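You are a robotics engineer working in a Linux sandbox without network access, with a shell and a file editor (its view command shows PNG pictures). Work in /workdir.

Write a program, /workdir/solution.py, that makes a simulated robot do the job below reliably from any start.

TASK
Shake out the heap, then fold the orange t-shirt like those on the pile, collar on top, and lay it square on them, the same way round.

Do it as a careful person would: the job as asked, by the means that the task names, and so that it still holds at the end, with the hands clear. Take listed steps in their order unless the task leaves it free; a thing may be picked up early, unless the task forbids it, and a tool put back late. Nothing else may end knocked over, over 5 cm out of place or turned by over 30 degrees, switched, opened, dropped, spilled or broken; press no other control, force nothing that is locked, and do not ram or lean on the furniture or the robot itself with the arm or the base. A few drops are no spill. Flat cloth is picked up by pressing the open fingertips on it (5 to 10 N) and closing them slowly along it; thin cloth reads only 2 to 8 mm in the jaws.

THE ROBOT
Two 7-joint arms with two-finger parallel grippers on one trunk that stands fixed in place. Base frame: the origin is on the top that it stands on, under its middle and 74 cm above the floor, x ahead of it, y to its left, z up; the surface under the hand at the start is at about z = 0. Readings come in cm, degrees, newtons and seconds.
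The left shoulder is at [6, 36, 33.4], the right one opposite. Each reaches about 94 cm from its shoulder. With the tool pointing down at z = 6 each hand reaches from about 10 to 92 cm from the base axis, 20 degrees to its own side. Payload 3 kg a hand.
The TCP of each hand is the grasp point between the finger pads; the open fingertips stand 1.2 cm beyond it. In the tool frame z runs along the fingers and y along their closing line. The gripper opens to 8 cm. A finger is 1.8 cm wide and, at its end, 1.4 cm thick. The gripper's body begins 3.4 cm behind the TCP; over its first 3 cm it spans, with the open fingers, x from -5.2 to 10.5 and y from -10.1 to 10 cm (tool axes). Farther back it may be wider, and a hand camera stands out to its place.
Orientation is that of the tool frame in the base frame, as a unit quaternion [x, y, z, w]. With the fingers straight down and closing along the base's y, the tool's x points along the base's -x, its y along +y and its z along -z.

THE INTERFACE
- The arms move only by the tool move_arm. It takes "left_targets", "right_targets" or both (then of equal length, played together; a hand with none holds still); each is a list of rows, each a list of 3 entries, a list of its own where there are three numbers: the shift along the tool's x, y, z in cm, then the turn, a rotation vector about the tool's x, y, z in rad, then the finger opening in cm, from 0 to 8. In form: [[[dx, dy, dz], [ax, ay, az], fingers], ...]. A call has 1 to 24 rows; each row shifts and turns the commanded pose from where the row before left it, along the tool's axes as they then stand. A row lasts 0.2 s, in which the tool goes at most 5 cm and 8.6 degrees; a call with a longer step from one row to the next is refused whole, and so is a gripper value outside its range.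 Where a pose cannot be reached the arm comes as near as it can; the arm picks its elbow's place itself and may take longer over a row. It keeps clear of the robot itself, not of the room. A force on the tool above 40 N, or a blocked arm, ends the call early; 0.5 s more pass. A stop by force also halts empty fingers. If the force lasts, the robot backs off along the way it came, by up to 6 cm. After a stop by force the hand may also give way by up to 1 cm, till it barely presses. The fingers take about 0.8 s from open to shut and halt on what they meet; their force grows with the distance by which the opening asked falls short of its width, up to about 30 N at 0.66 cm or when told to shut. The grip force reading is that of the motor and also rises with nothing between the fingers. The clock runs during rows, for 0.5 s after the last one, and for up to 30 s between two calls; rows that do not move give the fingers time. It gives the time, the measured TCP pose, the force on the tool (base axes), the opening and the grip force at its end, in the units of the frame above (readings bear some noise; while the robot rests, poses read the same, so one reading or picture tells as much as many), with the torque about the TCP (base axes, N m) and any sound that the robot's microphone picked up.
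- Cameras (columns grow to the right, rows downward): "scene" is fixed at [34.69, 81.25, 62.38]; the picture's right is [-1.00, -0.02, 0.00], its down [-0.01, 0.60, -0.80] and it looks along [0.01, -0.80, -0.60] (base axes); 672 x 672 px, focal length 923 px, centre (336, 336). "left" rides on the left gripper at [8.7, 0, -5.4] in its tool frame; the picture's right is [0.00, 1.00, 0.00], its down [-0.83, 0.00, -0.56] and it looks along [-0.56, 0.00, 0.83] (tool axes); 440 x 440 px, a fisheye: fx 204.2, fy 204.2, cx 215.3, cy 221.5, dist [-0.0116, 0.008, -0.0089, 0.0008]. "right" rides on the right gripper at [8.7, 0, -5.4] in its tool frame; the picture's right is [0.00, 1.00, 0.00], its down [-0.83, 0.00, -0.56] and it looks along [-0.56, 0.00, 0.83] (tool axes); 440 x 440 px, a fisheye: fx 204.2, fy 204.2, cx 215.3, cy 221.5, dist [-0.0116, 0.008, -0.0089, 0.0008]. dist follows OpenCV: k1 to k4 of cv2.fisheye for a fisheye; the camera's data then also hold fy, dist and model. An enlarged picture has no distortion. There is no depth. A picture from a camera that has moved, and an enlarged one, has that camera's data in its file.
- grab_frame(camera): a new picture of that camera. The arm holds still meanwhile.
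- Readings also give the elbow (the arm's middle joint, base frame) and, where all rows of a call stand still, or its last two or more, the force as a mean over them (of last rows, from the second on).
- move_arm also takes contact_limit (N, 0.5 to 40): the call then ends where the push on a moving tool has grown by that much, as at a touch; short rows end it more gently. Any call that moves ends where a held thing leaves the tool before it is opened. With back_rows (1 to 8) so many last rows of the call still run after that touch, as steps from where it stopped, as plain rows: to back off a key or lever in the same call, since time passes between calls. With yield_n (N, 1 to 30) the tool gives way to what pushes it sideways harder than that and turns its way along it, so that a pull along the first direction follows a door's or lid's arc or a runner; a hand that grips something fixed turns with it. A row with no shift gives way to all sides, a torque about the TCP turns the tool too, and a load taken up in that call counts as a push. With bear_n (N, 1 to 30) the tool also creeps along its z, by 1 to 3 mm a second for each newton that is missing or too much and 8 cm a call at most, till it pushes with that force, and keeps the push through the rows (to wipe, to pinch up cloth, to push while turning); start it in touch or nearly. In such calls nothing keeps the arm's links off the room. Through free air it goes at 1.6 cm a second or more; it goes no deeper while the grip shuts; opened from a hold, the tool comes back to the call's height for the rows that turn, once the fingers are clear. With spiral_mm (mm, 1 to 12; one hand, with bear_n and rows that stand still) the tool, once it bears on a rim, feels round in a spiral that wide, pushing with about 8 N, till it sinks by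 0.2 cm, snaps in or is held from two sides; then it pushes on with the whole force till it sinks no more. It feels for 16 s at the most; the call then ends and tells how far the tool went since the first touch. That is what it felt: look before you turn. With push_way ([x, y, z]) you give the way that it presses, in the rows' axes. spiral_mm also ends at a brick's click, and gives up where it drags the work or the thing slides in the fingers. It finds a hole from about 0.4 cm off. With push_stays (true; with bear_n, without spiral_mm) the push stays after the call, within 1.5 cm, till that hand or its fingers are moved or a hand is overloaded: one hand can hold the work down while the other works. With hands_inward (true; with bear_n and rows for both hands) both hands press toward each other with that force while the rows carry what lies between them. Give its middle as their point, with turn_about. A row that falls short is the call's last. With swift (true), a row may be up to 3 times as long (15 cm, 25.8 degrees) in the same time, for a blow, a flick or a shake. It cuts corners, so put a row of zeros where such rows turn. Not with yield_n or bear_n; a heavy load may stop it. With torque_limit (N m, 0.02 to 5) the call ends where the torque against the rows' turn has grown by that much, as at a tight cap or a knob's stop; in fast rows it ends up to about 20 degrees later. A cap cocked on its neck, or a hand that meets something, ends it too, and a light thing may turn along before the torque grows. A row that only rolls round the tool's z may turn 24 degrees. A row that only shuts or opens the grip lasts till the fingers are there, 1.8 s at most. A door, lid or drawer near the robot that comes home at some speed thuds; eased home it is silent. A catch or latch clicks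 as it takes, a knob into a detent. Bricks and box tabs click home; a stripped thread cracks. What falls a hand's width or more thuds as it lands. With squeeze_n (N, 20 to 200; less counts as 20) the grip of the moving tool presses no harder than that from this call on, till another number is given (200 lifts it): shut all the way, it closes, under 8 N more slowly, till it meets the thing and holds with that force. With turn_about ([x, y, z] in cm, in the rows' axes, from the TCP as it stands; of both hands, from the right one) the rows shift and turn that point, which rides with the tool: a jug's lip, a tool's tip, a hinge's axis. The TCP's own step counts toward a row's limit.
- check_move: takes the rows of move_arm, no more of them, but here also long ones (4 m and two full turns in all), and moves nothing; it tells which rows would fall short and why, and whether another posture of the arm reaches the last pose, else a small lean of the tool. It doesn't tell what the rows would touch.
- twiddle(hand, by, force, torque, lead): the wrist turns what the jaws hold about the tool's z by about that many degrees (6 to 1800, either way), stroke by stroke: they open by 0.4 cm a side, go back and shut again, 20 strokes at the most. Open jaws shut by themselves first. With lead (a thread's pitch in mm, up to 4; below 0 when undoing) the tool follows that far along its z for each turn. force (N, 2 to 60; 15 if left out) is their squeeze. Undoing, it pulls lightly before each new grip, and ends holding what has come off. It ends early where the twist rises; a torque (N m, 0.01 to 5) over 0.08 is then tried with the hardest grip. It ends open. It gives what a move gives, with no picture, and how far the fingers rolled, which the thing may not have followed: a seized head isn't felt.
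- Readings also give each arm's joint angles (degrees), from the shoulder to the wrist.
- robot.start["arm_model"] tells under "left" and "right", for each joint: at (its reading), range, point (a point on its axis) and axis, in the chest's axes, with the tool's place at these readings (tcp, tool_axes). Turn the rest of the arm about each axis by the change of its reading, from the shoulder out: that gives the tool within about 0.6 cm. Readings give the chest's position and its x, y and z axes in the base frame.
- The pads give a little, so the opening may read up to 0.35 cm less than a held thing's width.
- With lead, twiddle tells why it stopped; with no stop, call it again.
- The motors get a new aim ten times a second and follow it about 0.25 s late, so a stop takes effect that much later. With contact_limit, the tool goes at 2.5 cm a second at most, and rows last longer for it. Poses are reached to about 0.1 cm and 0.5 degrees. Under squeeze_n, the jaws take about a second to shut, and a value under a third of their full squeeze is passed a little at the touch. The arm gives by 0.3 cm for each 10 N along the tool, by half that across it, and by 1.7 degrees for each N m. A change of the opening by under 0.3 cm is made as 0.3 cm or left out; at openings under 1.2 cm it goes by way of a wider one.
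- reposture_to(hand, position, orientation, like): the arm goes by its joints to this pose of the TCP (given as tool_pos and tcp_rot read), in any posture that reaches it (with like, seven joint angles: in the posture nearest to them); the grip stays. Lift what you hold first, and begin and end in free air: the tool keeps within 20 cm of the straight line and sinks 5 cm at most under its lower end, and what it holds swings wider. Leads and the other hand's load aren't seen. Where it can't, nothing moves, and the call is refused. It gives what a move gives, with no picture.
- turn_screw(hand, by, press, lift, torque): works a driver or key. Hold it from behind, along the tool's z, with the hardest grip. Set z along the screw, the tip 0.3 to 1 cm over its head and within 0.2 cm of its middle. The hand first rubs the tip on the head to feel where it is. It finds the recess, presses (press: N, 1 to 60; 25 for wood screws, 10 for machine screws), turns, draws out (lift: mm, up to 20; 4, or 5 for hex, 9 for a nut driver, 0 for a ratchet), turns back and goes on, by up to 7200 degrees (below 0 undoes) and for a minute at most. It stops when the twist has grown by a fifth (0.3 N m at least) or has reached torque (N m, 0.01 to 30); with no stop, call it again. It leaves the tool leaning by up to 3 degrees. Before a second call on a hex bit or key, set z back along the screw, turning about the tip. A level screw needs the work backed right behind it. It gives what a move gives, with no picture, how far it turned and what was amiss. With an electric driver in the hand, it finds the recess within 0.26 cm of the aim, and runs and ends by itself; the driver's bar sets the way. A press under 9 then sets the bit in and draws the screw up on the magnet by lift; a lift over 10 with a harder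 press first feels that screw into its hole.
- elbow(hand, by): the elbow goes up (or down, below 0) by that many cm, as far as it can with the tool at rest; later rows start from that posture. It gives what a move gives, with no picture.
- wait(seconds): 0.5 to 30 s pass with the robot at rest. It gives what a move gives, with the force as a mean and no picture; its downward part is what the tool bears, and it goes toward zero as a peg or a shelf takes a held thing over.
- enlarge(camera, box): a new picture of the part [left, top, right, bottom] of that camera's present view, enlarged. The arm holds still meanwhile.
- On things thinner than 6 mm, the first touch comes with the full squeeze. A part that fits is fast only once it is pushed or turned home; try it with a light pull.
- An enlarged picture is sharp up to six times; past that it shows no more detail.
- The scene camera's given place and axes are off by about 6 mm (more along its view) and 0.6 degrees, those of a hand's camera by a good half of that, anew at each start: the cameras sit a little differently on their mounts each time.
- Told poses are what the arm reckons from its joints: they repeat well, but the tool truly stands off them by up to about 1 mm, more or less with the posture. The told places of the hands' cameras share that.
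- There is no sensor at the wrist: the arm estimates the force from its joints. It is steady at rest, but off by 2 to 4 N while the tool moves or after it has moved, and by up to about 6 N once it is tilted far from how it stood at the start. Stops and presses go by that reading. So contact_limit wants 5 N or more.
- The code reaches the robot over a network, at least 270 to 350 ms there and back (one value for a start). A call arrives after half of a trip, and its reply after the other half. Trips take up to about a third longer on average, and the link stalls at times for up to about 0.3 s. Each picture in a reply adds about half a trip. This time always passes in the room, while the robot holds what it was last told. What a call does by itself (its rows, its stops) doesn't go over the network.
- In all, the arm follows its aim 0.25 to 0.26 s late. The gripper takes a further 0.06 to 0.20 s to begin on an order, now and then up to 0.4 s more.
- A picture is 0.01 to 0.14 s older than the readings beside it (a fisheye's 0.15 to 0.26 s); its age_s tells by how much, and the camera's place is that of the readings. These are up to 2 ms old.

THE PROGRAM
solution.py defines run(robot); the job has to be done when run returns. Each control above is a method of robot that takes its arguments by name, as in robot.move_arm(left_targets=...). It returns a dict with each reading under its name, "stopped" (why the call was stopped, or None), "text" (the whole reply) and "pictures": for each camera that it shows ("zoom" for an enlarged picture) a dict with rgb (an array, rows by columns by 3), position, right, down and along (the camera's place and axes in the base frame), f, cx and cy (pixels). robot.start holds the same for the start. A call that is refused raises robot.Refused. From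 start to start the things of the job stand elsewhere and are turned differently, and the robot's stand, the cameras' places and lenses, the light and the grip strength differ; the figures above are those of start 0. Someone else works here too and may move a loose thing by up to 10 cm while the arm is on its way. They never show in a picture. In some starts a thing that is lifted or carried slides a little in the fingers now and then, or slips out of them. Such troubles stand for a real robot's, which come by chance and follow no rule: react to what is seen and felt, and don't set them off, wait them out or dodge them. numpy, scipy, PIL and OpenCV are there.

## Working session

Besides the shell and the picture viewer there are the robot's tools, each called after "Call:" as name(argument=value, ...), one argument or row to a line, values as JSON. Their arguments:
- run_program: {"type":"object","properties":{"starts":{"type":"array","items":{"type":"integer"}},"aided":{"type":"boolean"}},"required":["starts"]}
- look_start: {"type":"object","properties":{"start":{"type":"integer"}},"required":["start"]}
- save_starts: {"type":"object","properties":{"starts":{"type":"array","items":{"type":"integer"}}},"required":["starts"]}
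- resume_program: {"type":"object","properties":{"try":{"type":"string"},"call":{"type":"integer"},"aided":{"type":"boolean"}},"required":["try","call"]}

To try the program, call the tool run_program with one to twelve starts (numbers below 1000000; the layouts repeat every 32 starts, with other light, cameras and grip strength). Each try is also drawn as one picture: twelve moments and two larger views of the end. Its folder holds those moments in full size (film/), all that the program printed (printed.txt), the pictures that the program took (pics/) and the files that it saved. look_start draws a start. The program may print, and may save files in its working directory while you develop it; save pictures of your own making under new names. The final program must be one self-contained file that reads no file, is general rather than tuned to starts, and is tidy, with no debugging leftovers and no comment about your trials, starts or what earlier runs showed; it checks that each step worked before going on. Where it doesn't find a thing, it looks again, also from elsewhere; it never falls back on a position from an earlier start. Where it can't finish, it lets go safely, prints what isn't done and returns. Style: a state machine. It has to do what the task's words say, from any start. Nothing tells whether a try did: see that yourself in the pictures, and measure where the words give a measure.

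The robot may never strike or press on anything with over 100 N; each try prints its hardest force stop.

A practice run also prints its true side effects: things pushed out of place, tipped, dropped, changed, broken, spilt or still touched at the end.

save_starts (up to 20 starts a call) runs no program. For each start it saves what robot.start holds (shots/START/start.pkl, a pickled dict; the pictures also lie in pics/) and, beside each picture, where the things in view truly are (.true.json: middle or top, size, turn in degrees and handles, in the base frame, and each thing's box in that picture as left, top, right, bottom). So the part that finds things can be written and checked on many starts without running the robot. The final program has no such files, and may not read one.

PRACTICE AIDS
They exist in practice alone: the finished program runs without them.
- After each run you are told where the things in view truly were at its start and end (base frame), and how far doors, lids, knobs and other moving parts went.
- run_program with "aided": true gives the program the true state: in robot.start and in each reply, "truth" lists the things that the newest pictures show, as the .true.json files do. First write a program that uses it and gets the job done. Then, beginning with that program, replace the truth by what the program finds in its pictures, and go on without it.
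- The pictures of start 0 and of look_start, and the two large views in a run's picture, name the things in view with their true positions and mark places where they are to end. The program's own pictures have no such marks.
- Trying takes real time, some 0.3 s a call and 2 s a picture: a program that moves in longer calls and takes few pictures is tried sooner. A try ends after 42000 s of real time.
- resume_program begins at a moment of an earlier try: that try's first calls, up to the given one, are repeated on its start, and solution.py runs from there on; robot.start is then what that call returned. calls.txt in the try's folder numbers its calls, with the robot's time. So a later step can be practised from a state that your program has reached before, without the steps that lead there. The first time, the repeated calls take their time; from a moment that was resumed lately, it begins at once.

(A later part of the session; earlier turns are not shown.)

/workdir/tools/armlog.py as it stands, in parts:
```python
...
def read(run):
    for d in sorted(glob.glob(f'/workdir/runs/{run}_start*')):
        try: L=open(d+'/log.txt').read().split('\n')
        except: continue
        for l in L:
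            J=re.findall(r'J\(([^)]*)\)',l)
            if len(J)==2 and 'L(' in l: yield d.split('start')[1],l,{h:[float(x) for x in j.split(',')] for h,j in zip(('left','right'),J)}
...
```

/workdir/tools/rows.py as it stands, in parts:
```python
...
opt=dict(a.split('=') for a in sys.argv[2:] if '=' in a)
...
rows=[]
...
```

```bash
cd /workdir; sed -n 225,571p src_v2/d_task.py
```

```text
                        for rise, rows in ((0.2, 3), (0.5, 2), (5, 2))]
                       + [{h: aim.to(aim.place + [0, 2 * SIDE[h], 10], gap=opening) for h, aim in held.items()}])

    def shake(self):
        held = {hand: self.arms.aims[hand] for hand in self.trail[0]}
        jerks = [{h: aim.to(aim.place - [0, 0, dip]) for h, aim in held.items()} for dip in (9, 9, 0, 0) * 2]
        self.arms.move(jerks, speed=12.0, keep_lean=True, swift=True)

    def start_afresh(self, handle):
        """Has the shirt hung up again by the corner near this place."""
        self.handle = handle
        self.left_to_do = "the shirt is not folded or laid on the pile"
        return "hang"

    # ------------------------------------------------------------ states: shaking out

    def survey(self):
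        """Finds the walls, the table's edge and the pile."""
        x, y, _ = self.start_picture["position"]
        self.room.wall = table_end(self.view("right", self.start_picture, 0, (x - 5, 110, y - 15, y + 15)),
                                   0, 1) or self.room.wall
        self.go_look("right", (32, -30))
        left, right = (self.arms.picture(hand) for hand in HANDS)
        self.room.wall = table_end(self.view("right", right, 0, (25, 110, -22, 8)), 0, 1) or self.room.wall
        self.room.left = table_end(self.view("left", left, 0, (16, 45, 20, 100)), 1, 1) or self.room.left
        self.room.right = -100.0
        beyond_pile = self.find_pile().corners()[:, 1].min() - 3
        self.room.right = table_end(self.view("right", right, 0, (14, 45, -100, beyond_pile)), 1, -1) or -60.0
        shapes = self.orange_things("left", left, 3.0)
        if shapes:
            self.shirt_near = shapes[0].centre
        return "inspect"

    def inspect(self):
        """Looks how the shirt lies, and chooses what brings it nearer to lying flat with its back up."""
        shirt = self.find_shirt()
        if not self.history:
            return "hang"
        self.hem = next((hem for hem in find_hems(shirt) if hem.error < 5.0), None)
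        if self.hem and self.hem.up[0] > -0.7:
            return "turn_over"
        guess = Spread(self.hem.middle, -self.hem.up) if self.hem else Spread(shirt.centre, vec(1, 0))
        self.spread = spread = fit_spread(shirt, guess, dict.fromkeys(HANDS, SHIRT_HALF_WIDTH))
        if self.hem or (self.history[-1] == "turn_over" and spread.misfit < 2.0):
            if shows_print(shirt):
                return self.start_afresh(spread.place(CUFF_DOWN, CUFF_ASIDE))
            sleeves_show = min(self.cuff(side)[1] for side in HANDS) > SHIRT_HALF_WIDTH + 0.8
            lays = self.history.count("turn_over")
            if spread.misfit < 1.3 + 0.2 * lays and abs(bearing(spread.down)) < 12 and (sleeves_show or lays > 2):
                return "inspect_sides"
            if lays <= 3:
                self.hem = self.hem or Hem(spread.place(spread.length, 0), -spread.down, 2 * SHIRT_HALF_WIDTH, 0.0)
                return "turn_over"
        self.ends = far_ends(shirt) if self.history[-1] == "hang" else next_ends(shirt)
        if np.linalg.norm(self.ends[0] - self.ends[1]) > 30 and self.history.count("shake_open") < 4:
            return "shake_open"
        return self.start_afresh(far_ends(shirt)[0])

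    def hang(self):
        """Lifts the shirt by one corner, shakes it, and draws it out along the table."""
        x, end = min(38.0, self.room.wall - 14), max(-18.0, self.pile_edge(24, 48) + 6)
        corners = flaps(self.shirt)
        if self.handle is not None:
            corners.sort(key=lambda flap: np.linalg.norm(flap[0] - self.handle))
        plans, drawbacks = [], []
        for rank, (corner, along, inward) in enumerate(corners[:3]):
            grip = corner + 2.3 * along + 1.3 * inward
            height = PRESS_HEIGHT + PILE_HEIGHT * self.room.pile.covers(grip)
            above = np.maximum(grip + 8 * unit(self.shirt.centre - corner), [32, -100])
            turn = wrapped(90 - bearing(self.shirt.centre - corner))
            for hand, share in product(HANDS, (1, 0)):
                for yaws in turns_of({hand: closing_along(along)}):
                    first, last = yaws[hand], yaws[hand] + share * turn
                    plans.append([{hand: Aim(at(grip, height), first, 3.0, tuple(-15 * inward), exact=True)},
                                  {hand: Aim(at(grip, 22), first, 0.0)}, {hand: Aim(at(above, 55), last, 0.0)},
                                  {hand: Aim(vec(x, end + 36, 57), last, 0.0)}, {hand: Aim(vec(x, end, 3), last, 0.0)}])
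                    drawbacks.append(30 * rank + 6 * (1 - share))
        plan = self.easiest(plans, drawbacks)
        hanging, drawn_out = plan[-2:]
        self.take(plan)
        self.history, self.handle = [], None
        self.carry(plan[1:-1])
        self.shake()
        self.carry([{h: aim.to(aim.place + [0, 2, -12]) for h, aim in hanging.items()},
                    {h: aim.to(aim.place + [0, 2, 6]) for h, aim in drawn_out.items()}, drawn_out])
        self.let_go(drawn_out)
        self.shirt_near = vec(x, end + 22)
        return "inspect"

    def shake_open(self):
        """Holds the shirt up by two ends, shakes it open, and lays it down away from the robot."""
        ends = dict(zip(HANDS, self.ends))
        inward = {h: self.shirt.inward(ends[h]) for h in HANDS}
        grips = {h: ends[h] + 2.4 * inward[h] for h in HANDS}
        span = min(np.linalg.norm(grips["left"] - grips["right"]) + 0.5, 2 * CUFF_ASIDE - 2)
        turns = {h: wrapped(-SIDE[h] * 90 - bearing(inward[h])) for h in HANDS}
        y = max(0.0, self.pile_edge() + 19)
        far = min(60.0, self.room.wall - 11)

        def plan_for(yaws, near):
            after = {h: yaws[h] + turns[h] for h in HANDS}
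            lay = [(max(near + 5, 32), 50), (near, 35), (far, max(near + 33 - far, 7)), (far, 7)]
            return ([{h: Aim(at(grips[h], PRESS_HEIGHT), yaws[h], 4.0, exact=True) for h in HANDS}]
                    + [pair(x, y, z, span, after) for x, z in lay])

        choices = list(product(turns_of({h: bearing(inward[h]) for h in HANDS}), (0, 3, 6)))
        plan = self.easiest([plan_for(yaws, np.clip(far - 24, 18, 31) + more) for yaws, more in choices],
                            [3 * more for _, more in choices])
        self.take(plan)
        self.carry([{h: aim.to(at(aim.place, 20), gap=0.0) for h, aim in plan[0].items()}, plan[1]])
        self.shake()
        self.carry(plan[2:])
        self.let_go(HANDS)
        self.shirt_near = vec((plan[2]["left"].place[0] + far) / 2 + 2, y)
        return "inspect"

    def turn_over(self):
        """Holds the shirt up by the hem's corners, and lays it back up with the collar toward the robot."""
        up, across = self.hem.up, leftward(left_of(self.hem.up))
        skew = heading(HEM_SKEW)
        inward = {h: skew[1] * up - SIDE[h] * skew[0] * across for h in HANDS}
        grips = {}
        for hand in HANDS:
            ideal = self.hem.middle + SIDE[hand] * self.hem.width / 2 * across
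            corner = self.shirt.outline[np.argmin(np.linalg.norm(self.shirt.outline - ideal, axis=1))]
            grips[hand] = corner + 1.3 * inward[hand] + 1.2 * (HEM_SKEW < 20) * up
        span = np.linalg.norm(grips["left"] - grips["right"]) - 2 * EDGE_DRIFT * skew[0] + 0.6
        turn = wrapped(90 - bearing(across))
        hang = SHIRT_LENGTH - 2.5
        limit = self.room.wall - 8.5

        def plan_for(yaws, top):
            after = {h: yaws[h] + turn for h in HANDS}
            y = max(0.0, self.pile_edge() + 19, self.pile_edge(top + 8, top + 22) + 26)
            spare = max(top + hang - limit, 0)
            lay = [(32, 54), (top, hang + 4.5), (top + 4, hang - 3.5), (top + 20, hang - 19.5)]
            lay += [(top + hang - spare, spare + 2.6), (top + hang - spare - max(spare - 5, 0), 2.6)]
            return ([{h: Aim(at(grips[h], PRESS_HEIGHT), yaws[h], 3.5, exact=True) for h in HANDS}]
                    + [pair(x, y, z, span, after) for x, z in lay])

        choices = list(product(turns_of({h: closing_along(inward[h]) for h in HANDS}), (0, 2, 4, 6)))
        plan = self.easiest([plan_for(yaws, np.clip(limit - hang, 11, 20) + more) for yaws, more in choices],
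                            [5 * more for _, more in choices])
        self.take(plan, drift={h: EDGE_DRIFT * inward[h] for h in HANDS})
        self.carry([{h: self.arms.aims[h].to(at(self.arms.place(h)[:2] + 6 * up, 22)) for h in HANDS}, plan[1]])
        if SHAKE_BY_HEM:
            self.shake()
        self.carry([plan[2], {**plan[2], "rows": 3}], speed=3.5)
        self.carry(plan[3:], speed=3.8)
        self.let_go(HANDS)
        self.shirt_near = np.mean([plan[k][h].place[:2] for k in (2, -1) for h in HANDS], 0)
        self.left_to_do = "the shirt is not folded or laid on the pile"
        return "inspect"

    # ------------------------------------------------------------ states: folding

    def inspect_sides(self):
        """Looks at the shirt lying back up, and chooses the next sleeve to smooth or the next fold to make."""
        since_laid = list(takewhile(lambda step: step not in ("hang", "shake_open", "turn_over"), self.history[::-1]))
        folds = {side: since_laid.count(f"fold_side {side}") for side in HANDS}
        shirt = self.find_shirt(0.6 + 0.15 * sum(map(bool, folds.values())))
        self.spread = spread = fit_spread(shirt, self.spread, {
            side: self.fold_line(side, ARMPIT_DOWN) + 0.2 if folds[side] else SHIRT_HALF_WIDTH for side in HANDS})
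        shoulder = spread.place(4, -SHIRT_HALF_WIDTH)
        if spread.length < 31 or abs(bearing(spread.down)) > 20 or self.troubles > 3:
            return self.start_afresh(shoulder)
        if not any(folds.values()):
            for self.side in HANDS:
                if self.cuff(self.side)[1] < CUFF_ASIDE - 2.2 and f"pull_sleeve {self.side}" not in since_laid:
                    return "pull_sleeve"
        for self.side in HANDS:
            if self.overhangs(self.side):
                return "fold_side" if folds[self.side] < 4 else self.start_afresh(shoulder)
        return "fold_hem" if spread.misfit < 2.0 else self.start_afresh(shoulder)

    def edge_plans(self, hands, moves):
        """Plans for taking points of the chosen side's edge to new distances from the middle."""
        side, spread = SIDE[self.side], self.spread
        yaw = closing_along(left_of(spread.down))
        return [[{h: Aim(at(spread.place(down, side * (aside - EDGE_BITE)), PRESS_HEIGHT), yaws[h], 3.5, exact=True)
                  for h, (down, aside, _) in zip(hands, moves)},
                 {h: Aim(at(spread.place(down, side * goal), 2.5), yaws[h], 0.0)
                  for h, (down, _, goal) in zip(hands, moves)}]
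                for yaws in turns_of(dict.fromkeys(hands, yaw))]

    def move_edge(self, moves, rise):
        """Moves one or two points of the chosen side's edge; with two, the second is the nearer one to the hem."""
        crews = [(OTHER[self.side], self.side)] if len(moves) == 2 else [(hand,) for hand in HANDS]
        plan = self.easiest([plan for hands in crews for plan in self.edge_plans(hands, moves)])
        self.take(plan, drift=dict.fromkeys(plan[0], -EDGE_DRIFT * SIDE[self.side] * left_of(self.spread.down)))
        self.carry(arc(self.arms.aims, plan[1], 8, rise))
        self.let_go(plan[0])
        self.shirt_near = self.spread.place(self.spread.length / 2, 0)
        return "inspect_sides"

    def pull_sleeve(self):
        """Draws a sleeve that is tucked in out to its place."""
        down, aside = self.cuff(self.side)
        return self.move_edge([(down, aside, CUFF_ASIDE + 1.0 - EDGE_BITE - EDGE_DRIFT)], 0.9)

    def fold_side(self):
        """Folds whatever lies beyond one side's fold line onto the back."""
        moves = []
        for down, aside in self.overhangs(self.side).values():
            line, held = self.fold_line(self.side, down), aside - EDGE_BITE - EDGE_DRIFT
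            moves.append((down, aside, min(2 * line - held, line - 3)))
        return self.move_edge(moves, 0.75)

    def fold_hem(self):
        """Takes the strip by its two folded edges near the hem, and folds the lower half up over the back."""
        spread = self.spread
        down, aside = spread.local(self.shirt.outline)
        outward = {h: SIDE[h] * left_of(spread.down) for h in HANDS}

        def plan_for(yaws, grip_down):
            edges = {h: np.max(SIDE[h] * aside[np.abs(down - grip_down) < 1.0]) for h in HANDS}
            end_down = 2 * self.room.pile.length + 6.4 - grip_down
            end_aside = min(sum(edges.values()), self.room.pile.width) / 2 - 1.9
            return [{h: Aim(at(spread.place(grip_down, SIDE[h] * (edges[h] - 0.9)), 2.7), yaws[h], 3.5,
                            tuple(10 * outward[h]), exact=True) for h in HANDS},
                    {h: Aim(at(spread.place(end_down, SIDE[h] * end_aside), 4.2), yaws[h], 0.0,
                            tuple(10 * outward[h] + 15 * spread.down)) for h in HANDS}]

        lowest = min(spread.length - 2.8, self.room.wall - 8 - spread.top[0])
        choices = [(yaws, less) for skew, less in product((-42, 42), (0, 1.5, 3))
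                   for yaws in turns_of(dict.fromkeys(HANDS, bearing(spread.down) + skew))]
        plan = self.easiest([plan_for(yaws, lowest - less) for yaws, less in choices],
                            [3 * less for _, less in choices])
        closing = heading(plan[0]["left"].yaw + 90)
        self.take(plan, drift={h: -EDGE_DRIFT * closing * np.sign(closing @ outward[h]) for h in HANDS})
        self.carry(arc(self.arms.aims, plan[1], 14), speed=4.0)
        self.let_go(HANDS, 2.5)
        self.shirt_near = spread.place(self.room.pile.length / 2, 0)
        self.left_to_do = "the shirt is folded but not laid on the pile"
        return "inspect_packet"

    # ------------------------------------------------------------ states: laying it on the pile

    def inspect_packet(self):
        """Measures the pile once more, and the folded shirt lying face down."""
        pile = self.find_pile()
        shirt = self.find_shirt(1.3)
        self.packet = packet = box_around(shirt, -self.spread.down)
        if packet.length > 31:
            return "inspect_sides"
        if (abs(packet.length - pile.length - PILE_RIM) < 3 and abs(packet.width - pile.width) < 3.5
                and packet.excess(shirt.outline) < 3 and self.troubles <= 3):
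            return "stack"
        return self.start_afresh(packet.place(packet.length / 2, packet.width / 2))

    def stack(self):
        """Lifts the folded shirt by its fold, and lays it on the pile collar first, which turns its front up."""
        packet, pile = self.packet, self.room.pile
        floor = PILE_HEIGHT * pile.covers(packet.centre)
        span, hang = 13.4, packet.length - 0.5
        across = leftward(left_of(packet.forward))
        turn = wrapped(bearing(pile.forward) - bearing(packet.forward), 180)

        def over_pile(ahead, z, yaws):
            places = {h: pile.place(ahead - pile.length / 2, SIDE[h] * span / 2) for h in HANDS}
            reach = np.linalg.norm(places["left"] - self.room.shoulders["left"][:2])
            cramped = max(places["left"][0] - self.room.wall + 8, places["right"][0] - self.room.wall + 8,
                          1.3 * (reach - 88), 0)
            return {h: Aim(at(places[h] - cramped * pile.forward, PILE_HEIGHT + z), yaws[h] + turn, 0.0,
                           tuple(8 * SIDE[h] * left_of(pile.forward))) for h in HANDS}

        def plan_for(yaws, early):
            fold = packet.place(1.2 - packet.length / 2, 0)
            grips = {h: Aim(at(fold + SIDE[h] * span / 2 * across, floor + 3.0), yaws[h], 6.0,
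                            tuple(8 * SIDE[h] * across - (5 if floor else 10) * packet.forward), exact=True)
                     for h in HANDS}
            lay = [(hang + 3.5, hang + 4), (hang + 3.0, hang + 1), (hang - 1, hang - 2.5), (hang - 9, hang - 10.5),
                   (6.0 + early, 5.5 + early), (3.3 + early, 3.2 + early)]
            return [grips] + [over_pile(ahead, z, yaws) for ahead, z in lay]

        choices = list(product(turns_of(dict.fromkeys(HANDS, closing_along(packet.forward))), (0, 1.3, 2.6, 4)))
        plan = self.easiest([plan_for(*choice) for choice in choices], [5 * early for _, early in choices])
        self.take(plan, drift=dict.fromkeys(HANDS, 2.6 * packet.forward), force=9.5)
        self.carry([{h: aim.to(at(aim.place[:2] + back * packet.forward, z), gap=0.0, lean=tuple(8 * SIDE[h] * across))
                     for h, aim in plan[0].items()}
                    for back, z in ((4, floor + 10), (9, floor + 19), (6, PILE_HEIGHT + hang + 3))] + [plan[1]], speed=4.0)
        self.carry(plan[2:], speed=3.0)
        self.let_go(HANDS, 3.5)
        self.shirt_near = pile.centre
        return "check"

    def check(self):
        """Compares the laid shirt with the pile under it."""
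        pile = self.room.pile
        shirt = self.find_shirt(PILE_HEIGHT + 1.8)
        self.packet = laid = box_around(shirt, pile.forward)
        sizes = vec(laid.length - pile.length, laid.width - pile.width) - PILE_RIM
        edges = np.abs(pile.local(laid.centre)) + np.abs(sizes) / 2
        askew = abs(wrapped(bearing(laid.forward) - bearing(pile.forward)))
        neat = shows_print(shirt) and np.abs(sizes).max() < 2.5 and laid.excess(shirt.outline) < 1.5
        if neat and edges.max() < 2.3 and askew < 8:
            self.left_to_do = None
            return "done"
        self.left_to_do = "the shirt does not lie neat and square on the pile"
        if neat and self.history.count("stack") < 3:
            return "stack"
        if self.arms.readings["time_s"] > TIME_FOR_FRESH_STARTS:
            return "done"
        return self.start_afresh(laid.place(laid.length / 2, -laid.width / 2))

    # ------------------------------------------------------------ states: trouble

    def recover(self):
        """Takes whatever is still held back the way it came, lets go, and has the shirt looked at again."""
        trail, self.trail = self.trail, []
        if trail and any(self.arms.gap(hand) > 0.05 for hand in trail[0]):
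            reached = np.argmin([sum(np.linalg.norm(aim.place - self.arms.place(h)) for h, aim in step.items())
                                 for step in trail])
            self.arms.move(trail[max(reached - 1, 0)::-1])
        busy = [hand for hand in HANDS if self.arms.gap(hand) < 2.5 or self.arms.place(hand)[2] < 10]
        if busy:
            self.let_go(busy)
        return self.last_look

    def give_up(self):
        """Opens the hands where they are and lifts them clear."""
        for hand in HANDS:
            with suppress(Trouble):
                self.let_go([hand])
        return "done"

    def run(self, state="survey"):
        while state != "done":
            if state in self.LOOKING_STATES:
                self.last_look = state
                if self.troubles > 12 or (self.arms.readings["time_s"] > TIME_LIMIT and state != "check"):
                    state = "give_up"
            try:
                following = getattr(self, state)()
                if state not in self.LOOKING_STATES and state != "recover":
                    self.history.append(f"{state} {self.side}" if state in ("pull_sleeve", "fold_side") else state)
                    self.troubles = 0
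            except Trouble as trouble:
                print(f"{state}: {trouble}")
                self.troubles += 1
                following = "recover" if self.troubles <= 14 else "give_up"
            state = following
        print(f"Not done: {self.left_to_do}." if self.left_to_do else "The shirt lies folded on the pile.")


def run(robot):
    Job(robot).run()
```

```bash
cd /workdir; cat tools/hooks.py; cat tools/final.py; cat tools/build.py; ls runs | tr '\n' ' '; df -h . | tail -1
```

```text
# ======== dev hooks
import pickle, os, re, sys, time, copy
np.set_printoptions(precision=1, suppress=True, linewidth=200)
CFG = __CFG__
START = int(re.search(r'start(\d+)', os.getcwd()).group(1))
class Spy:
    def __init__(s, robot, n):
        s.r = robot; s.start = robot.start; s.Refused = robot.Refused; s.n = n; s.pics = []; s.tag = ''; s.t = 0; s.truth = None
    def __getattr__(s, name):
        def call(**kw):
            s.n += 1
            r = getattr(s.r, name)(**kw)
            s.t = r.get('time_s', s.t)
            for k, p in r.get('pictures', {}).items():
                s.truth = r.get('truth'); s.pics.append(dict(p, tag=s.tag, truth=s.truth, call=s.n, cam=kw.get('camera'), zoom=k == 'zoom'))
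            if 'left_tool_pos' in r:
                extra = [k for k in r if 'short' in k or 'reach' in k or 'clear' in k or 'sound' in k or 'heard' in k]
                f = lambda v: ','.join('%.1f' % x for x in v)
                A = getattr(s, 'arms', None)
                open('log.txt', 'a').write(f"{s.n} {s.tag} {name} t={s.t} n={len(kw.get('left_targets') or kw.get('right_targets') or [])} " + ' '.join(
                    f"{h[0].upper()}({f(r[h+'_tool_pos'])}) g{r[h+'_finger_gap']} F({f(r[h+'_contact_force'])}) J({','.join('%.0f'%x for x in r[h+'_joint angles'][:6])})" for h in HANDS)
                    + f" {r['stopped'] or ''} {[(k, r[k]) for k in extra] or ''}\n")
            return r
        return call
def say(*a):
    open('notes.txt', 'a').write(' '.join(str(x) for x in a) + '\n')
def shirt_truth(spy):
    for t in spy.truth or []:
        if t['name'].startswith('orange'): return t
class Stop(Exception): pass
def run(robot):
    res = CFG.get('resume')
    if res:
        d = pickle.load(open(f'/workdir/runs/{res[0]}/state{res[1]}.pkl', 'rb'))
        spy = Spy(robot, res[1]); now = robot.start; spy.start = d.pop('start'); job = Job(spy)
        first = d.pop('state'); job.arms.readings = d.pop('readings'); job.arms.aims = d.pop('aims'); job.room.__dict__.update(d.pop('room')); job.__dict__.update(thaw(d))
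        job.room.pile = thaw(job.room.pile); job.arms.aims = thaw(job.arms.aims); first = CFG.get('first', first)
    else:
        spy = Spy(robot, 0); job = Job(spy); first = None
    t0 = time.time(); trail = []
    def wrap(name):
        inner = getattr(job, name)
        def state():
            spy.tag = name
            d = {k: freeze(v) for k, v in job.__dict__.items() if k not in ('arms', 'room') and not callable(v)}
            d.update(start=spy.start, state=name, readings=job.arms.readings, aims=freeze(job.arms.aims), room=freeze(job.room.__dict__))
            pickle.dump(d, open(f'state{spy.n}.pkl', 'wb'))
            trail.append(f'{name}@{spy.n}')
            say('==', name, 'call', spy.n, 't', spy.t, 'real %.0f' % (time.time() - t0))
            if name in CFG.get('stop', ()) or sum(t.startswith(name + '@') for t in trail) > CFG.get('limit', {}).get(name, 99) or time.time() - t0 > CFG.get('real', 1e9): raise Stop
            try: return inner()
            except Trouble as e: say('   TROUBLE', e); raise
            finally:
                pickle.dump(spy.pics, open('pics.pkl', 'wb'))
                for k in ('ends', 'hem', 'spread', 'packet'):
                    if getattr(job, k, None) is not None and repr(getattr(job, k)) != seen.get(k): seen[k] = repr(getattr(job, k)); say('  ', k, re.sub(r'(\.\d\d)\d+', r'\1', seen[k]).replace('array', '').replace('np.float64', ''))
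                t = shirt_truth(spy)
                if name == 'inspect_sides': say('   cuffs', [np.array(job.cuff(h)) for h in HANDS], 'over', [np.array(job.overhang(h) or []) for h in HANDS])
                if name in ('inspect_packet', 'check') and job.packet: say('   excess %.1f' % job.packet.excess(job.shirt.outline), 'off', job.room.pile.local(job.packet.centre), 'turn %.1f' % (bearing(job.packet.forward) - bearing(job.room.pile.forward)), 'pile %.1f %.1f' % (job.room.pile.length, job.room.pile.width))
                if t: say('   open', t['lies_open'], 'top', t['top_z'])
        setattr(job, name, state)
    seen = {}
    for name in STATES: wrap(name)
    if 'setup' in globals(): setup(job, spy)
    try: job.run(first) if first else job.run()
    except Stop: pass
    print(' '.join(trail), 't', spy.t, 'real %.0f' % (time.time() - t0))
def freeze(v):
    if isinstance(v, dict): return {k: freeze(x) for k, x in v.items()}
    if type(v).__name__ == 'PlanView': return ('obj', 'PlanView', dict(origin=v.origin))
    if type(v).__name__ == 'Shape': return ('obj', 'Shape', freeze({k: (x.astype('f4') if k == 'depths' else x) for k, x in v.__dict__.items() if k not in ('mask',)}))
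    if type(v).__name__ in ( 'Box', 'Aim', 'Hem', 'Spread'): return ('obj', type(v).__name__, freeze(v.__dict__))
    if isinstance(v, list): return [freeze(x) for x in v]
    return v
def thaw(v):
    if isinstance(v, dict): return {k: thaw(x) for k, x in v.items()}
    if isinstance(v, list): return [thaw(x) for x in v]
    if isinstance(v, tuple) and len(v) == 3 and isinstance(v[0], str) and v[0] == 'obj':
        o = object.__new__(globals()[v[1]]); o.__dict__.update(thaw(v[2])); return o
    return v
STATES = ['survey', 'inspect', 'hang', 'shake_open', 'fold_across', 'inspect_sides', 'draw_sleeves', 'fold_side', 'inspect_packet', 'stack', 'check', 'recover', 'give_up']
# final.py RUN.. : last look at the pile, redrawn from above, with the pile's true outline (white), +-2.5 (grey) and true corners
import sys,glob,pickle,numpy as np,cv2
sys.path.insert(0,'/workdir/tools')
from geo import *
opt=dict(a.split('=') for a in sys.argv[1:] if '=' in a); s=float(opt.get('s',14)); per=int(opt.get('per',4)); z=float(opt.get('z',6.0))
ims=[]
for run in [a for a in sys.argv[1:] if '=' not in a]:
  for d in sorted(glob.glob(f'/workdir/runs/{run}*'),key=lambda d:int(d.split('start')[1])):
    try: P=[p for p in pickle.load(open(d+'/pics.pkl','rb')) if p['tag'] in('check','adjust') and p['cam']=='right']
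    except Exception: continue
    P=[p for p in P if p['zoom']] or P
    for p in (P if opt.get('all') else P[-1:]):
        import data
        st=int(d.split('start')[1]); T=data.thing(p,'teal') or data.pile(st%32); O=data.thing(p,'orange')
        c=np.array(T['centre'][:2]); a=np.radians(T['yaw']+90); f=np.array([np.cos(a),np.sin(a)]); l=np.array([-f[1],f[0]])
        u=16-np.arange(int(32*s))/s; v=15-np.arange(int(30*s))/s; U,V=np.meshgrid(u,v,indexing='ij')
        X=c+U[...,None]*f+V[...,None]*l
        uu,vv=project(p,np.dstack([X,np.full_like(U,z)])); im=cv2.remap(p['rgb'],uu.astype('f4'),vv.astype('f4'),cv2.INTER_LINEAR)
        px=lambda a,b:(int((15-b)*s),int((16-a)*s))
        for g,col in((0,(255,255,255)),(2.5,(140,140,140)),(-2.5,(140,140,140))):
            cv2.rectangle(im,px(11.45+g,9.45+g),px(-11.45-g,-9.45-g),col,1)
        if O:
            for k,q in enumerate(O['own_corners']+[O['neck']]):
                r=np.array(q[:2])-c; cv2.circle(im,px(r@f,r@l),3,(0,255,255),-1); cv2.putText(im,'HHSSN'[k]+'%.1f'%q[2],px(r@f,r@l),0,.4,(0,255,255),1)
        cv2.putText(im,d.split('/')[-1]+f"@{p['call']}"+(f" top {O['top_z']}" if O else ''),(3,im.shape[0]-6),0,.5,(255,255,0),1); ims.append(im)
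while len(ims)>per and len(ims)%per: ims.append(0*ims[0])
out=np.vstack([np.hstack(ims[i:i+per]) for i in range(0,len(ims),per)])
cv2.imwrite('/workdir/viz/a.png',out[...,::-1]);print(out.shape)
import glob,sys
# build.py final | build.py "dict(stop=[..],resume=('013_start0',24))" [extra.py]
src=''.join(open(f).read() for f in sorted(glob.glob('/workdir/src/[a-z]_*.py')))
if sys.argv[1]!='final':
    src+=open('/workdir/tools/hooks.py').read().replace('__CFG__',sys.argv[1])
    for f in sys.argv[2:]: src+=open(f).read()
open('/workdir/solution.py','w').write(src);compile(src,'s','exec');print(len(src.split('\n')),'lines')
002_start1 004_start0 005_start0 006_start0 007_start0 007_start16 007_start29 007_start6 008_start1 008_start10 008_start11 008_start12 008_start13 008_start2 008_start3 008_start4 008_start5 008_start7 008_start8 008_start9 009_start0 010_start0 011_start0 011_start14 011_start15 011_start16 011_start17 011_start18 011_start19 011_start20 011_start21 011_start6 012_start22 012_start23 012_start24 012_start25 012_start26 012_start27 012_start28 012_start29 012_start30 012_start31 013_start0 013_start1 013_start14 013_start16 013_start17 013_start19 013_start22 013_start27 013_start3 013_start4 013_start6 013_start7 014_start22 015_start22 016_start22 017_start22 018_start22 019_start22 020_start22 021_start32 021_start35 021_start38 021_start39 021_start41 021_start43 021_start46 021_start48 021_start50 021_start54 021_start61 021_start62 022_start107 022_start139 022_start171 022_start203 022_start235 022_start267 022_start299 022_start75 023_start320 023_start323 023_start327 023_start329 023_start330 023_start331 023_start334 023_start336 023_start338 023_start342 023_start349 023_start350 /dev/vda        252G  5.2G   77G   7% /
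```

View /workdir/start0/pics/000_scene.png

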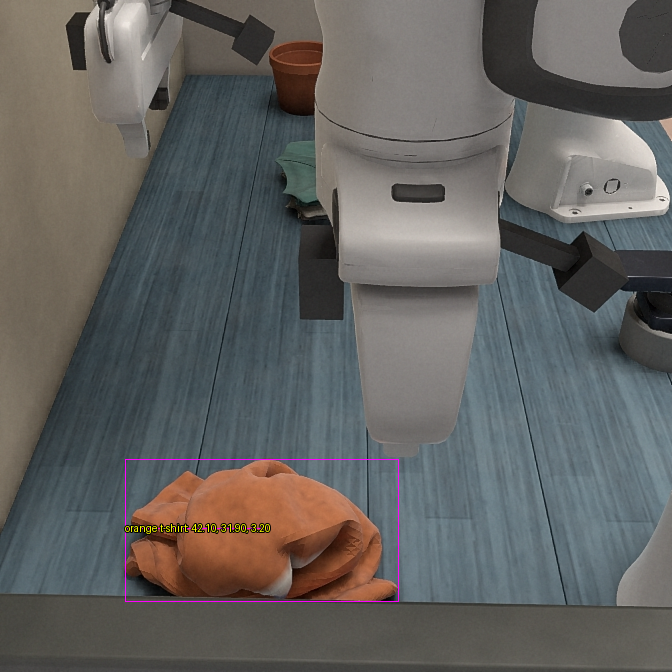

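```bash
cd /workdir; python3 tools/final.py 019 020 021 023 s=11 per=4; cat runs/023_start342/notes.txt | head -60
```

```text
(1056, 1320, 3)
variant 0.5 14.5 99 0.0
== survey call 0 t 0 real 0
   open 0.21 top 10.6
== inspect call 5 t 5.2 real 20
   open 0.21 top 10.6
== hang call 8 t 9.6 real 33
   open 0.21 top 10.6
== inspect call 15 t 35.3 real 553
   ends ([[ 36.9,  25.9],
       [ 37.1, -20.1]])
   open 0.31 top 5.0
== shake_open call 19 t 40.6 real 569
   open 0.31 top 5.0
== inspect call 26 t 64.7 real 1084
   hem Hem(middle=([41.5,  5.8]), up=([ 1. , -0.2]), width=(31.42), error=(0.63))
   open 0.53 top 3.3
== fold_across call 29 t 69.2 real 1096
   spread Spread(top=([23.5,  0. ]), down=([1., 0.]), length=(22.35), misfit=0.0)
   open 0.53 top 3.3
== inspect_sides call 38 t 106.0 real 1670
   spread Spread(top=([23.8, -1.3]), down=([1., 0.]), length=23.85, misfit=0.15)
   cuffs [array([14.8, 18.7]), array([14.4, 21.4])] over [array([ 8.9, 20.1]), array([11.1, 23. ])]
   open 0.53 top 3.4
== fold_side call 42 t 112.9 real 1690
   open 0.53 top 3.4
== inspect_sides call 48 t 141.0 real 2434
   spread Spread(top=([24., -1.]), down=([1., 0.]), length=23.56, misfit=0.16)
   cuffs [array([15.,  9.]), array([14.5, 21.5])] over [array([], dtype=float64), array([10.9, 23.2])]
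   open 0.41 top 5.1
== fold_side call 51 t 145.2 real 2449
   open 0.41 top 5.1
== inspect_sides call 56 t 160.8 real 2750
   spread Spread(top=([24. , -1.1]), down=([1., 0.]), length=23.48, misfit=0.15)
   cuffs [array([15. ,  9.1]), array([14.9,  7.4])] over [array([], dtype=float64), array([], dtype=float64)]
   open 0.26 top 5.9
== inspect_packet call 59 t 163.2 real 2783
   packet Box(centre=([35.7, -0.1]), forward=([-1.,  0.]), length=(23.64), width=(16.74))
   excess 0.5 off [-13.1  42.1] turn 168.8 pile 21.5 17.5
   open 0.26 top 5.9
== stack call 64 t 170.3 real 2803
   open 0.26 top 5.9
== check call 70 t 200.8 real 3811
   packet Box(centre=([ 53.4, -41.3]), forward=([1. , 0.2]), length=(21.01), width=(16.07))
   excess 1.2 off [-1.7 -1.3] turn 4.4 pile 21.5 17.5
   open 0.24 top 9.0
== stack call 73 t 206.2 real 3830
   open 0.24 top 9.0
== check call 79 t 236.4 real 4747
```

View /workdir/viz/a.png

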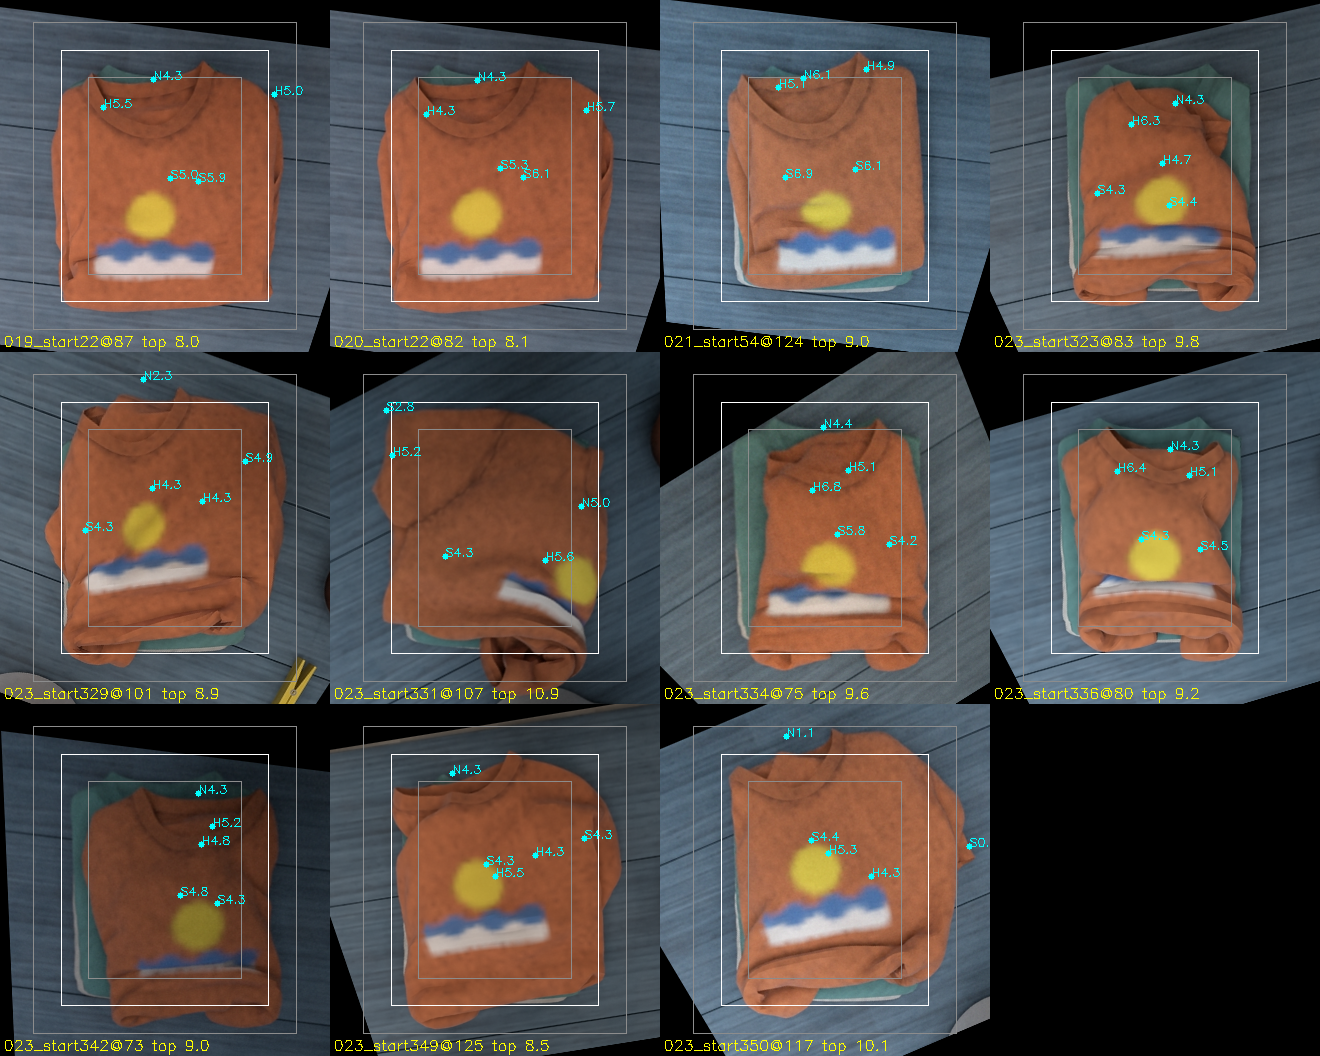

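```bash
cd /workdir
cat tools/rows.py; python3 tools/rows.py 023 tags=inspect_sides per=4 s=5 | tail -3
```

```text
# rows.py RUN [starts...] : one row of plan views (zoom pics) per start -> viz/a.png
import sys,glob,re,pickle,numpy as np,cv2
sys.path.insert(0,'/workdir/tools')
from geo import *
run=sys.argv[1]; starts=[int(a) for a in sys.argv[2:] if a.isdigit()]
opt=dict(a.split('=') for a in sys.argv[2:] if '=' in a)
s=float(opt.get('s',3.2)); tags=opt.get('tags','').split(',') if 'tags' in opt else None
x0,x1,y0,y1=[int(v) for v in opt.get('box','5,75,-35,50').split(',')]
z=float(opt.get('z',0.6)); per=int(opt.get('per',7))
dirs=sorted(glob.glob(f'/workdir/runs/{run}_start*'),key=lambda d:int(d.split('start')[1]))
rows=[]
for d in dirs:
    st=int(d.split('start')[1])
    if starts and st not in starts: continue
    try: P=pickle.load(open(d+'/pics.pkl','rb'))
    except Exception: continue
    ims=[]
    for k,p in enumerate(P):
        last=k+1==len(P) or P[k+1]['call']!=p['call']+1
        if not (p['zoom'] or (last and p['tag']!='survey' and opt.get('all'))): continue
        if tags and p['tag'] not in tags: continue
        im=grid(top(p,z,x0,x1,y0,y1,s),x0,x1,y0,y1,s) if opt.get('grid','1')=='1' else top(p,z,x0,x1,y0,y1,s)
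        cv2.putText(im,f"{st} {p['tag']}@{p['call']}",(3,im.shape[0]-6),0,0.5,(255,255,255),1)
        ims.append(im)
    ims=ims[int(opt.get('skip',0)):]
    if opt.get('flow'): rows+=ims
    elif ims: rows.append(ims[-per:] if opt.get('tail') else ims[:per])
if opt.get('flow'): rows=[rows[i:i+per] for i in range(0,len(rows),per)]
n=max(map(len,rows)); blank=np.zeros_like(rows[0][0])
out=np.vstack([np.hstack(r+[blank]*(n-len(r))) for r in rows])
cv2.imwrite('/workdir/viz/a.png',out[...,::-1]);print(out.shape)
(4200, 1700, 3)
```

```bash
cd /workdir; python3 - <<'E'
import re
s=open('tools/rows.py').read()
s=s.replace("ims=ims[int(opt.get('skip',0)):]","ims=ims[int(opt.get('skip',0)):][:int(opt.get('n',99))]")
open('tools/rows.py','w').write(s)
E
python3 tools/rows.py 023 tags=inspect_sides n=1 flow=1 per=4 s=6.5 box=5,55,-30,35 grid=0
```

```text
(975, 1688, 3)
```

View /workdir/viz/a.png

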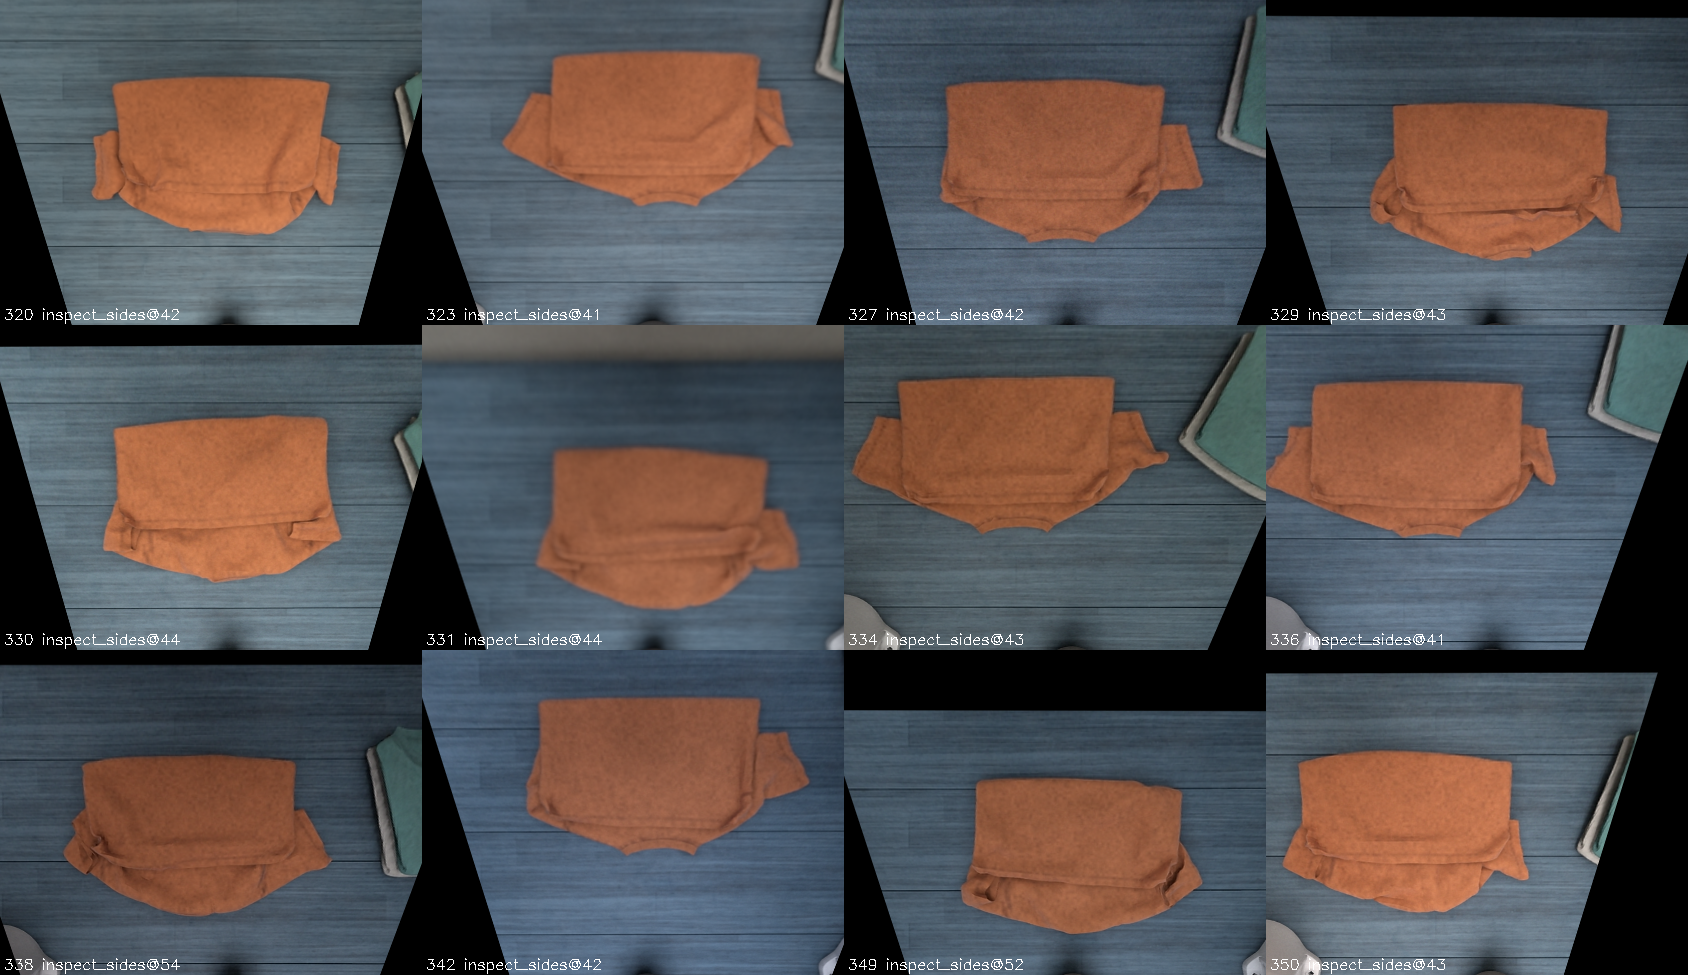

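```bash
cd /workdir; ls runs/023_start329 runs/023_start329/film; for s in 320 329 330 331 338 349 350 323 327 334 336 342; do echo $s $(grep fold_across runs/023_start$s/log.txt | head -9 | sed -E 's/.* t=([0-9.]+) .*/\1/' | tr '\n' ' ') "|" $(ls runs/023_start$s/film | tr '\n' ' ' | sed 's/.png//g'); done; python3 tools/rows.py 021 tags=inspect,inspect_sides skip=2 per=7 s=3.6 box=5,72,-30,35 grid=0
```

```text
runs/023_start329:
calls.txt
film
film.png
log.txt
notes.txt
pics
pics.pkl
printed.txt
solution.py
state0.pkl
state101.pkl
state109.pkl
state113.pkl
state120.pkl
state123.pkl
state126.pkl
state128.pkl
state131.pkl
state16.pkl
state19.pkl
state26.pkl
state29.pkl
state39.pkl
state43.pkl
state49.pkl
state5.pkl
state52.pkl
state58.pkl
state61.pkl
state66.pkl
state69.pkl
state74.pkl
state77.pkl
state8.pkl
state83.pkl
state86.pkl
state91.pkl
state97.pkl

runs/023_start329/film:
00_0s.png
01_20s.png
02_50s.png
03_67s.png
04_86s.png
05_105s.png
06_135s.png
07_166s.png
08_200s.png
09_246s.png
10_307s.png
11_352s.png
320 78.6 80.5 84.0 87.9 90.3 93.0 97.3 101.5 104.4 | 00_0s 01_20s 02_39s 03_59s 04_79s 05_97s 06_111s 07_137s 08_164s 09_202s 10_239s 11_279s
329 73.0 76.2 78.5 81.7 86.2 89.3 92.0 95.4 98.7 | 00_0s 01_20s 02_50s 03_67s 04_86s 05_105s 06_135s 07_166s 08_200s 09_246s 10_307s 11_352s
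330 80.5 83.8 86.1 89.1 93.4 96.6 99.4 103.7 107.5 | 00_0s 01_22s 02_48s 03_70s 04_86s 05_116s 06_140s 07_178s 08_213s 09_265s 10_336s 11_394s
331 86.3 88.8 92.3 96.2 98.7 101.7 105.5 108.7 111.6 | 00_0s 01_17s 02_39s 03_73s 04_92s 05_112s 06_138s 07_171s 08_204s 09_261s 10_310s 11_353s
338 117.7 120.9 123.5 126.9 131.2 133.5 136.2 139.6 142.9 | 00_0s 01_16s 02_32s 03_55s 04_75s 05_99s 06_118s 07_151s 08_183s 09_215s 10_248s 11_280s
349 83.8 86.1 89.6 106.0 109.4 111.7 115.1 119.0 121.4 | 00_0s 01_26s 02_58s 03_76s 04_99s 05_119s 06_156s 07_189s 08_228s 09_270s 10_348s 11_399s
350 81.7 85.0 87.7 91.2 95.6 98.1 100.8 104.6 108.0 | 00_0s 01_17s 02_37s 03_63s 04_82s 05_101s 06_133s 07_156s 08_191s 09_234s 10_278s 11_326s
323 76.5 78.6 82.0 85.5 88.0 90.5 94.8 99.4 102.3 | 00_0s 01_18s 02_37s 03_66s 04_82s 05_102s 06_124s 07_147s 08_182s 09_230s 10_278s 11_316s
327 85.3 87.4 90.8 94.6 97.0 99.8 104.0 108.4 111.6 | 00_0s 01_10s 02_32s 03_46s 04_68s 05_80s 06_97s 07_112s 08_145s 09_165s 10_200s 11_223s
334 82.6 84.5 88.0 92.5 95.8 98.3 103.5 108.1 111.2 | 00_0s 01_19s 02_49s 03_69s 04_88s 05_111s 06_142s 07_173s 08_210s 09_249s 10_323s 11_370s
336 83.4 85.7 89.6 93.2 95.7 98.2 102.7 107.3 114.9 | 00_0s 01_18s 02_38s 03_60s 04_78s 05_103s 06_140s 07_170s 08_205s 09_241s 10_287s 11_332s
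342 78.5 80.3 83.8 88.2 90.6 93.9 98.4 102.9 106.0 | 00_0s 01_18s 02_32s 03_52s 04_70s 05_84s 06_106s 07_120s 08_149s 09_178s 10_201s 11_237s
(2651, 1638, 3)
```

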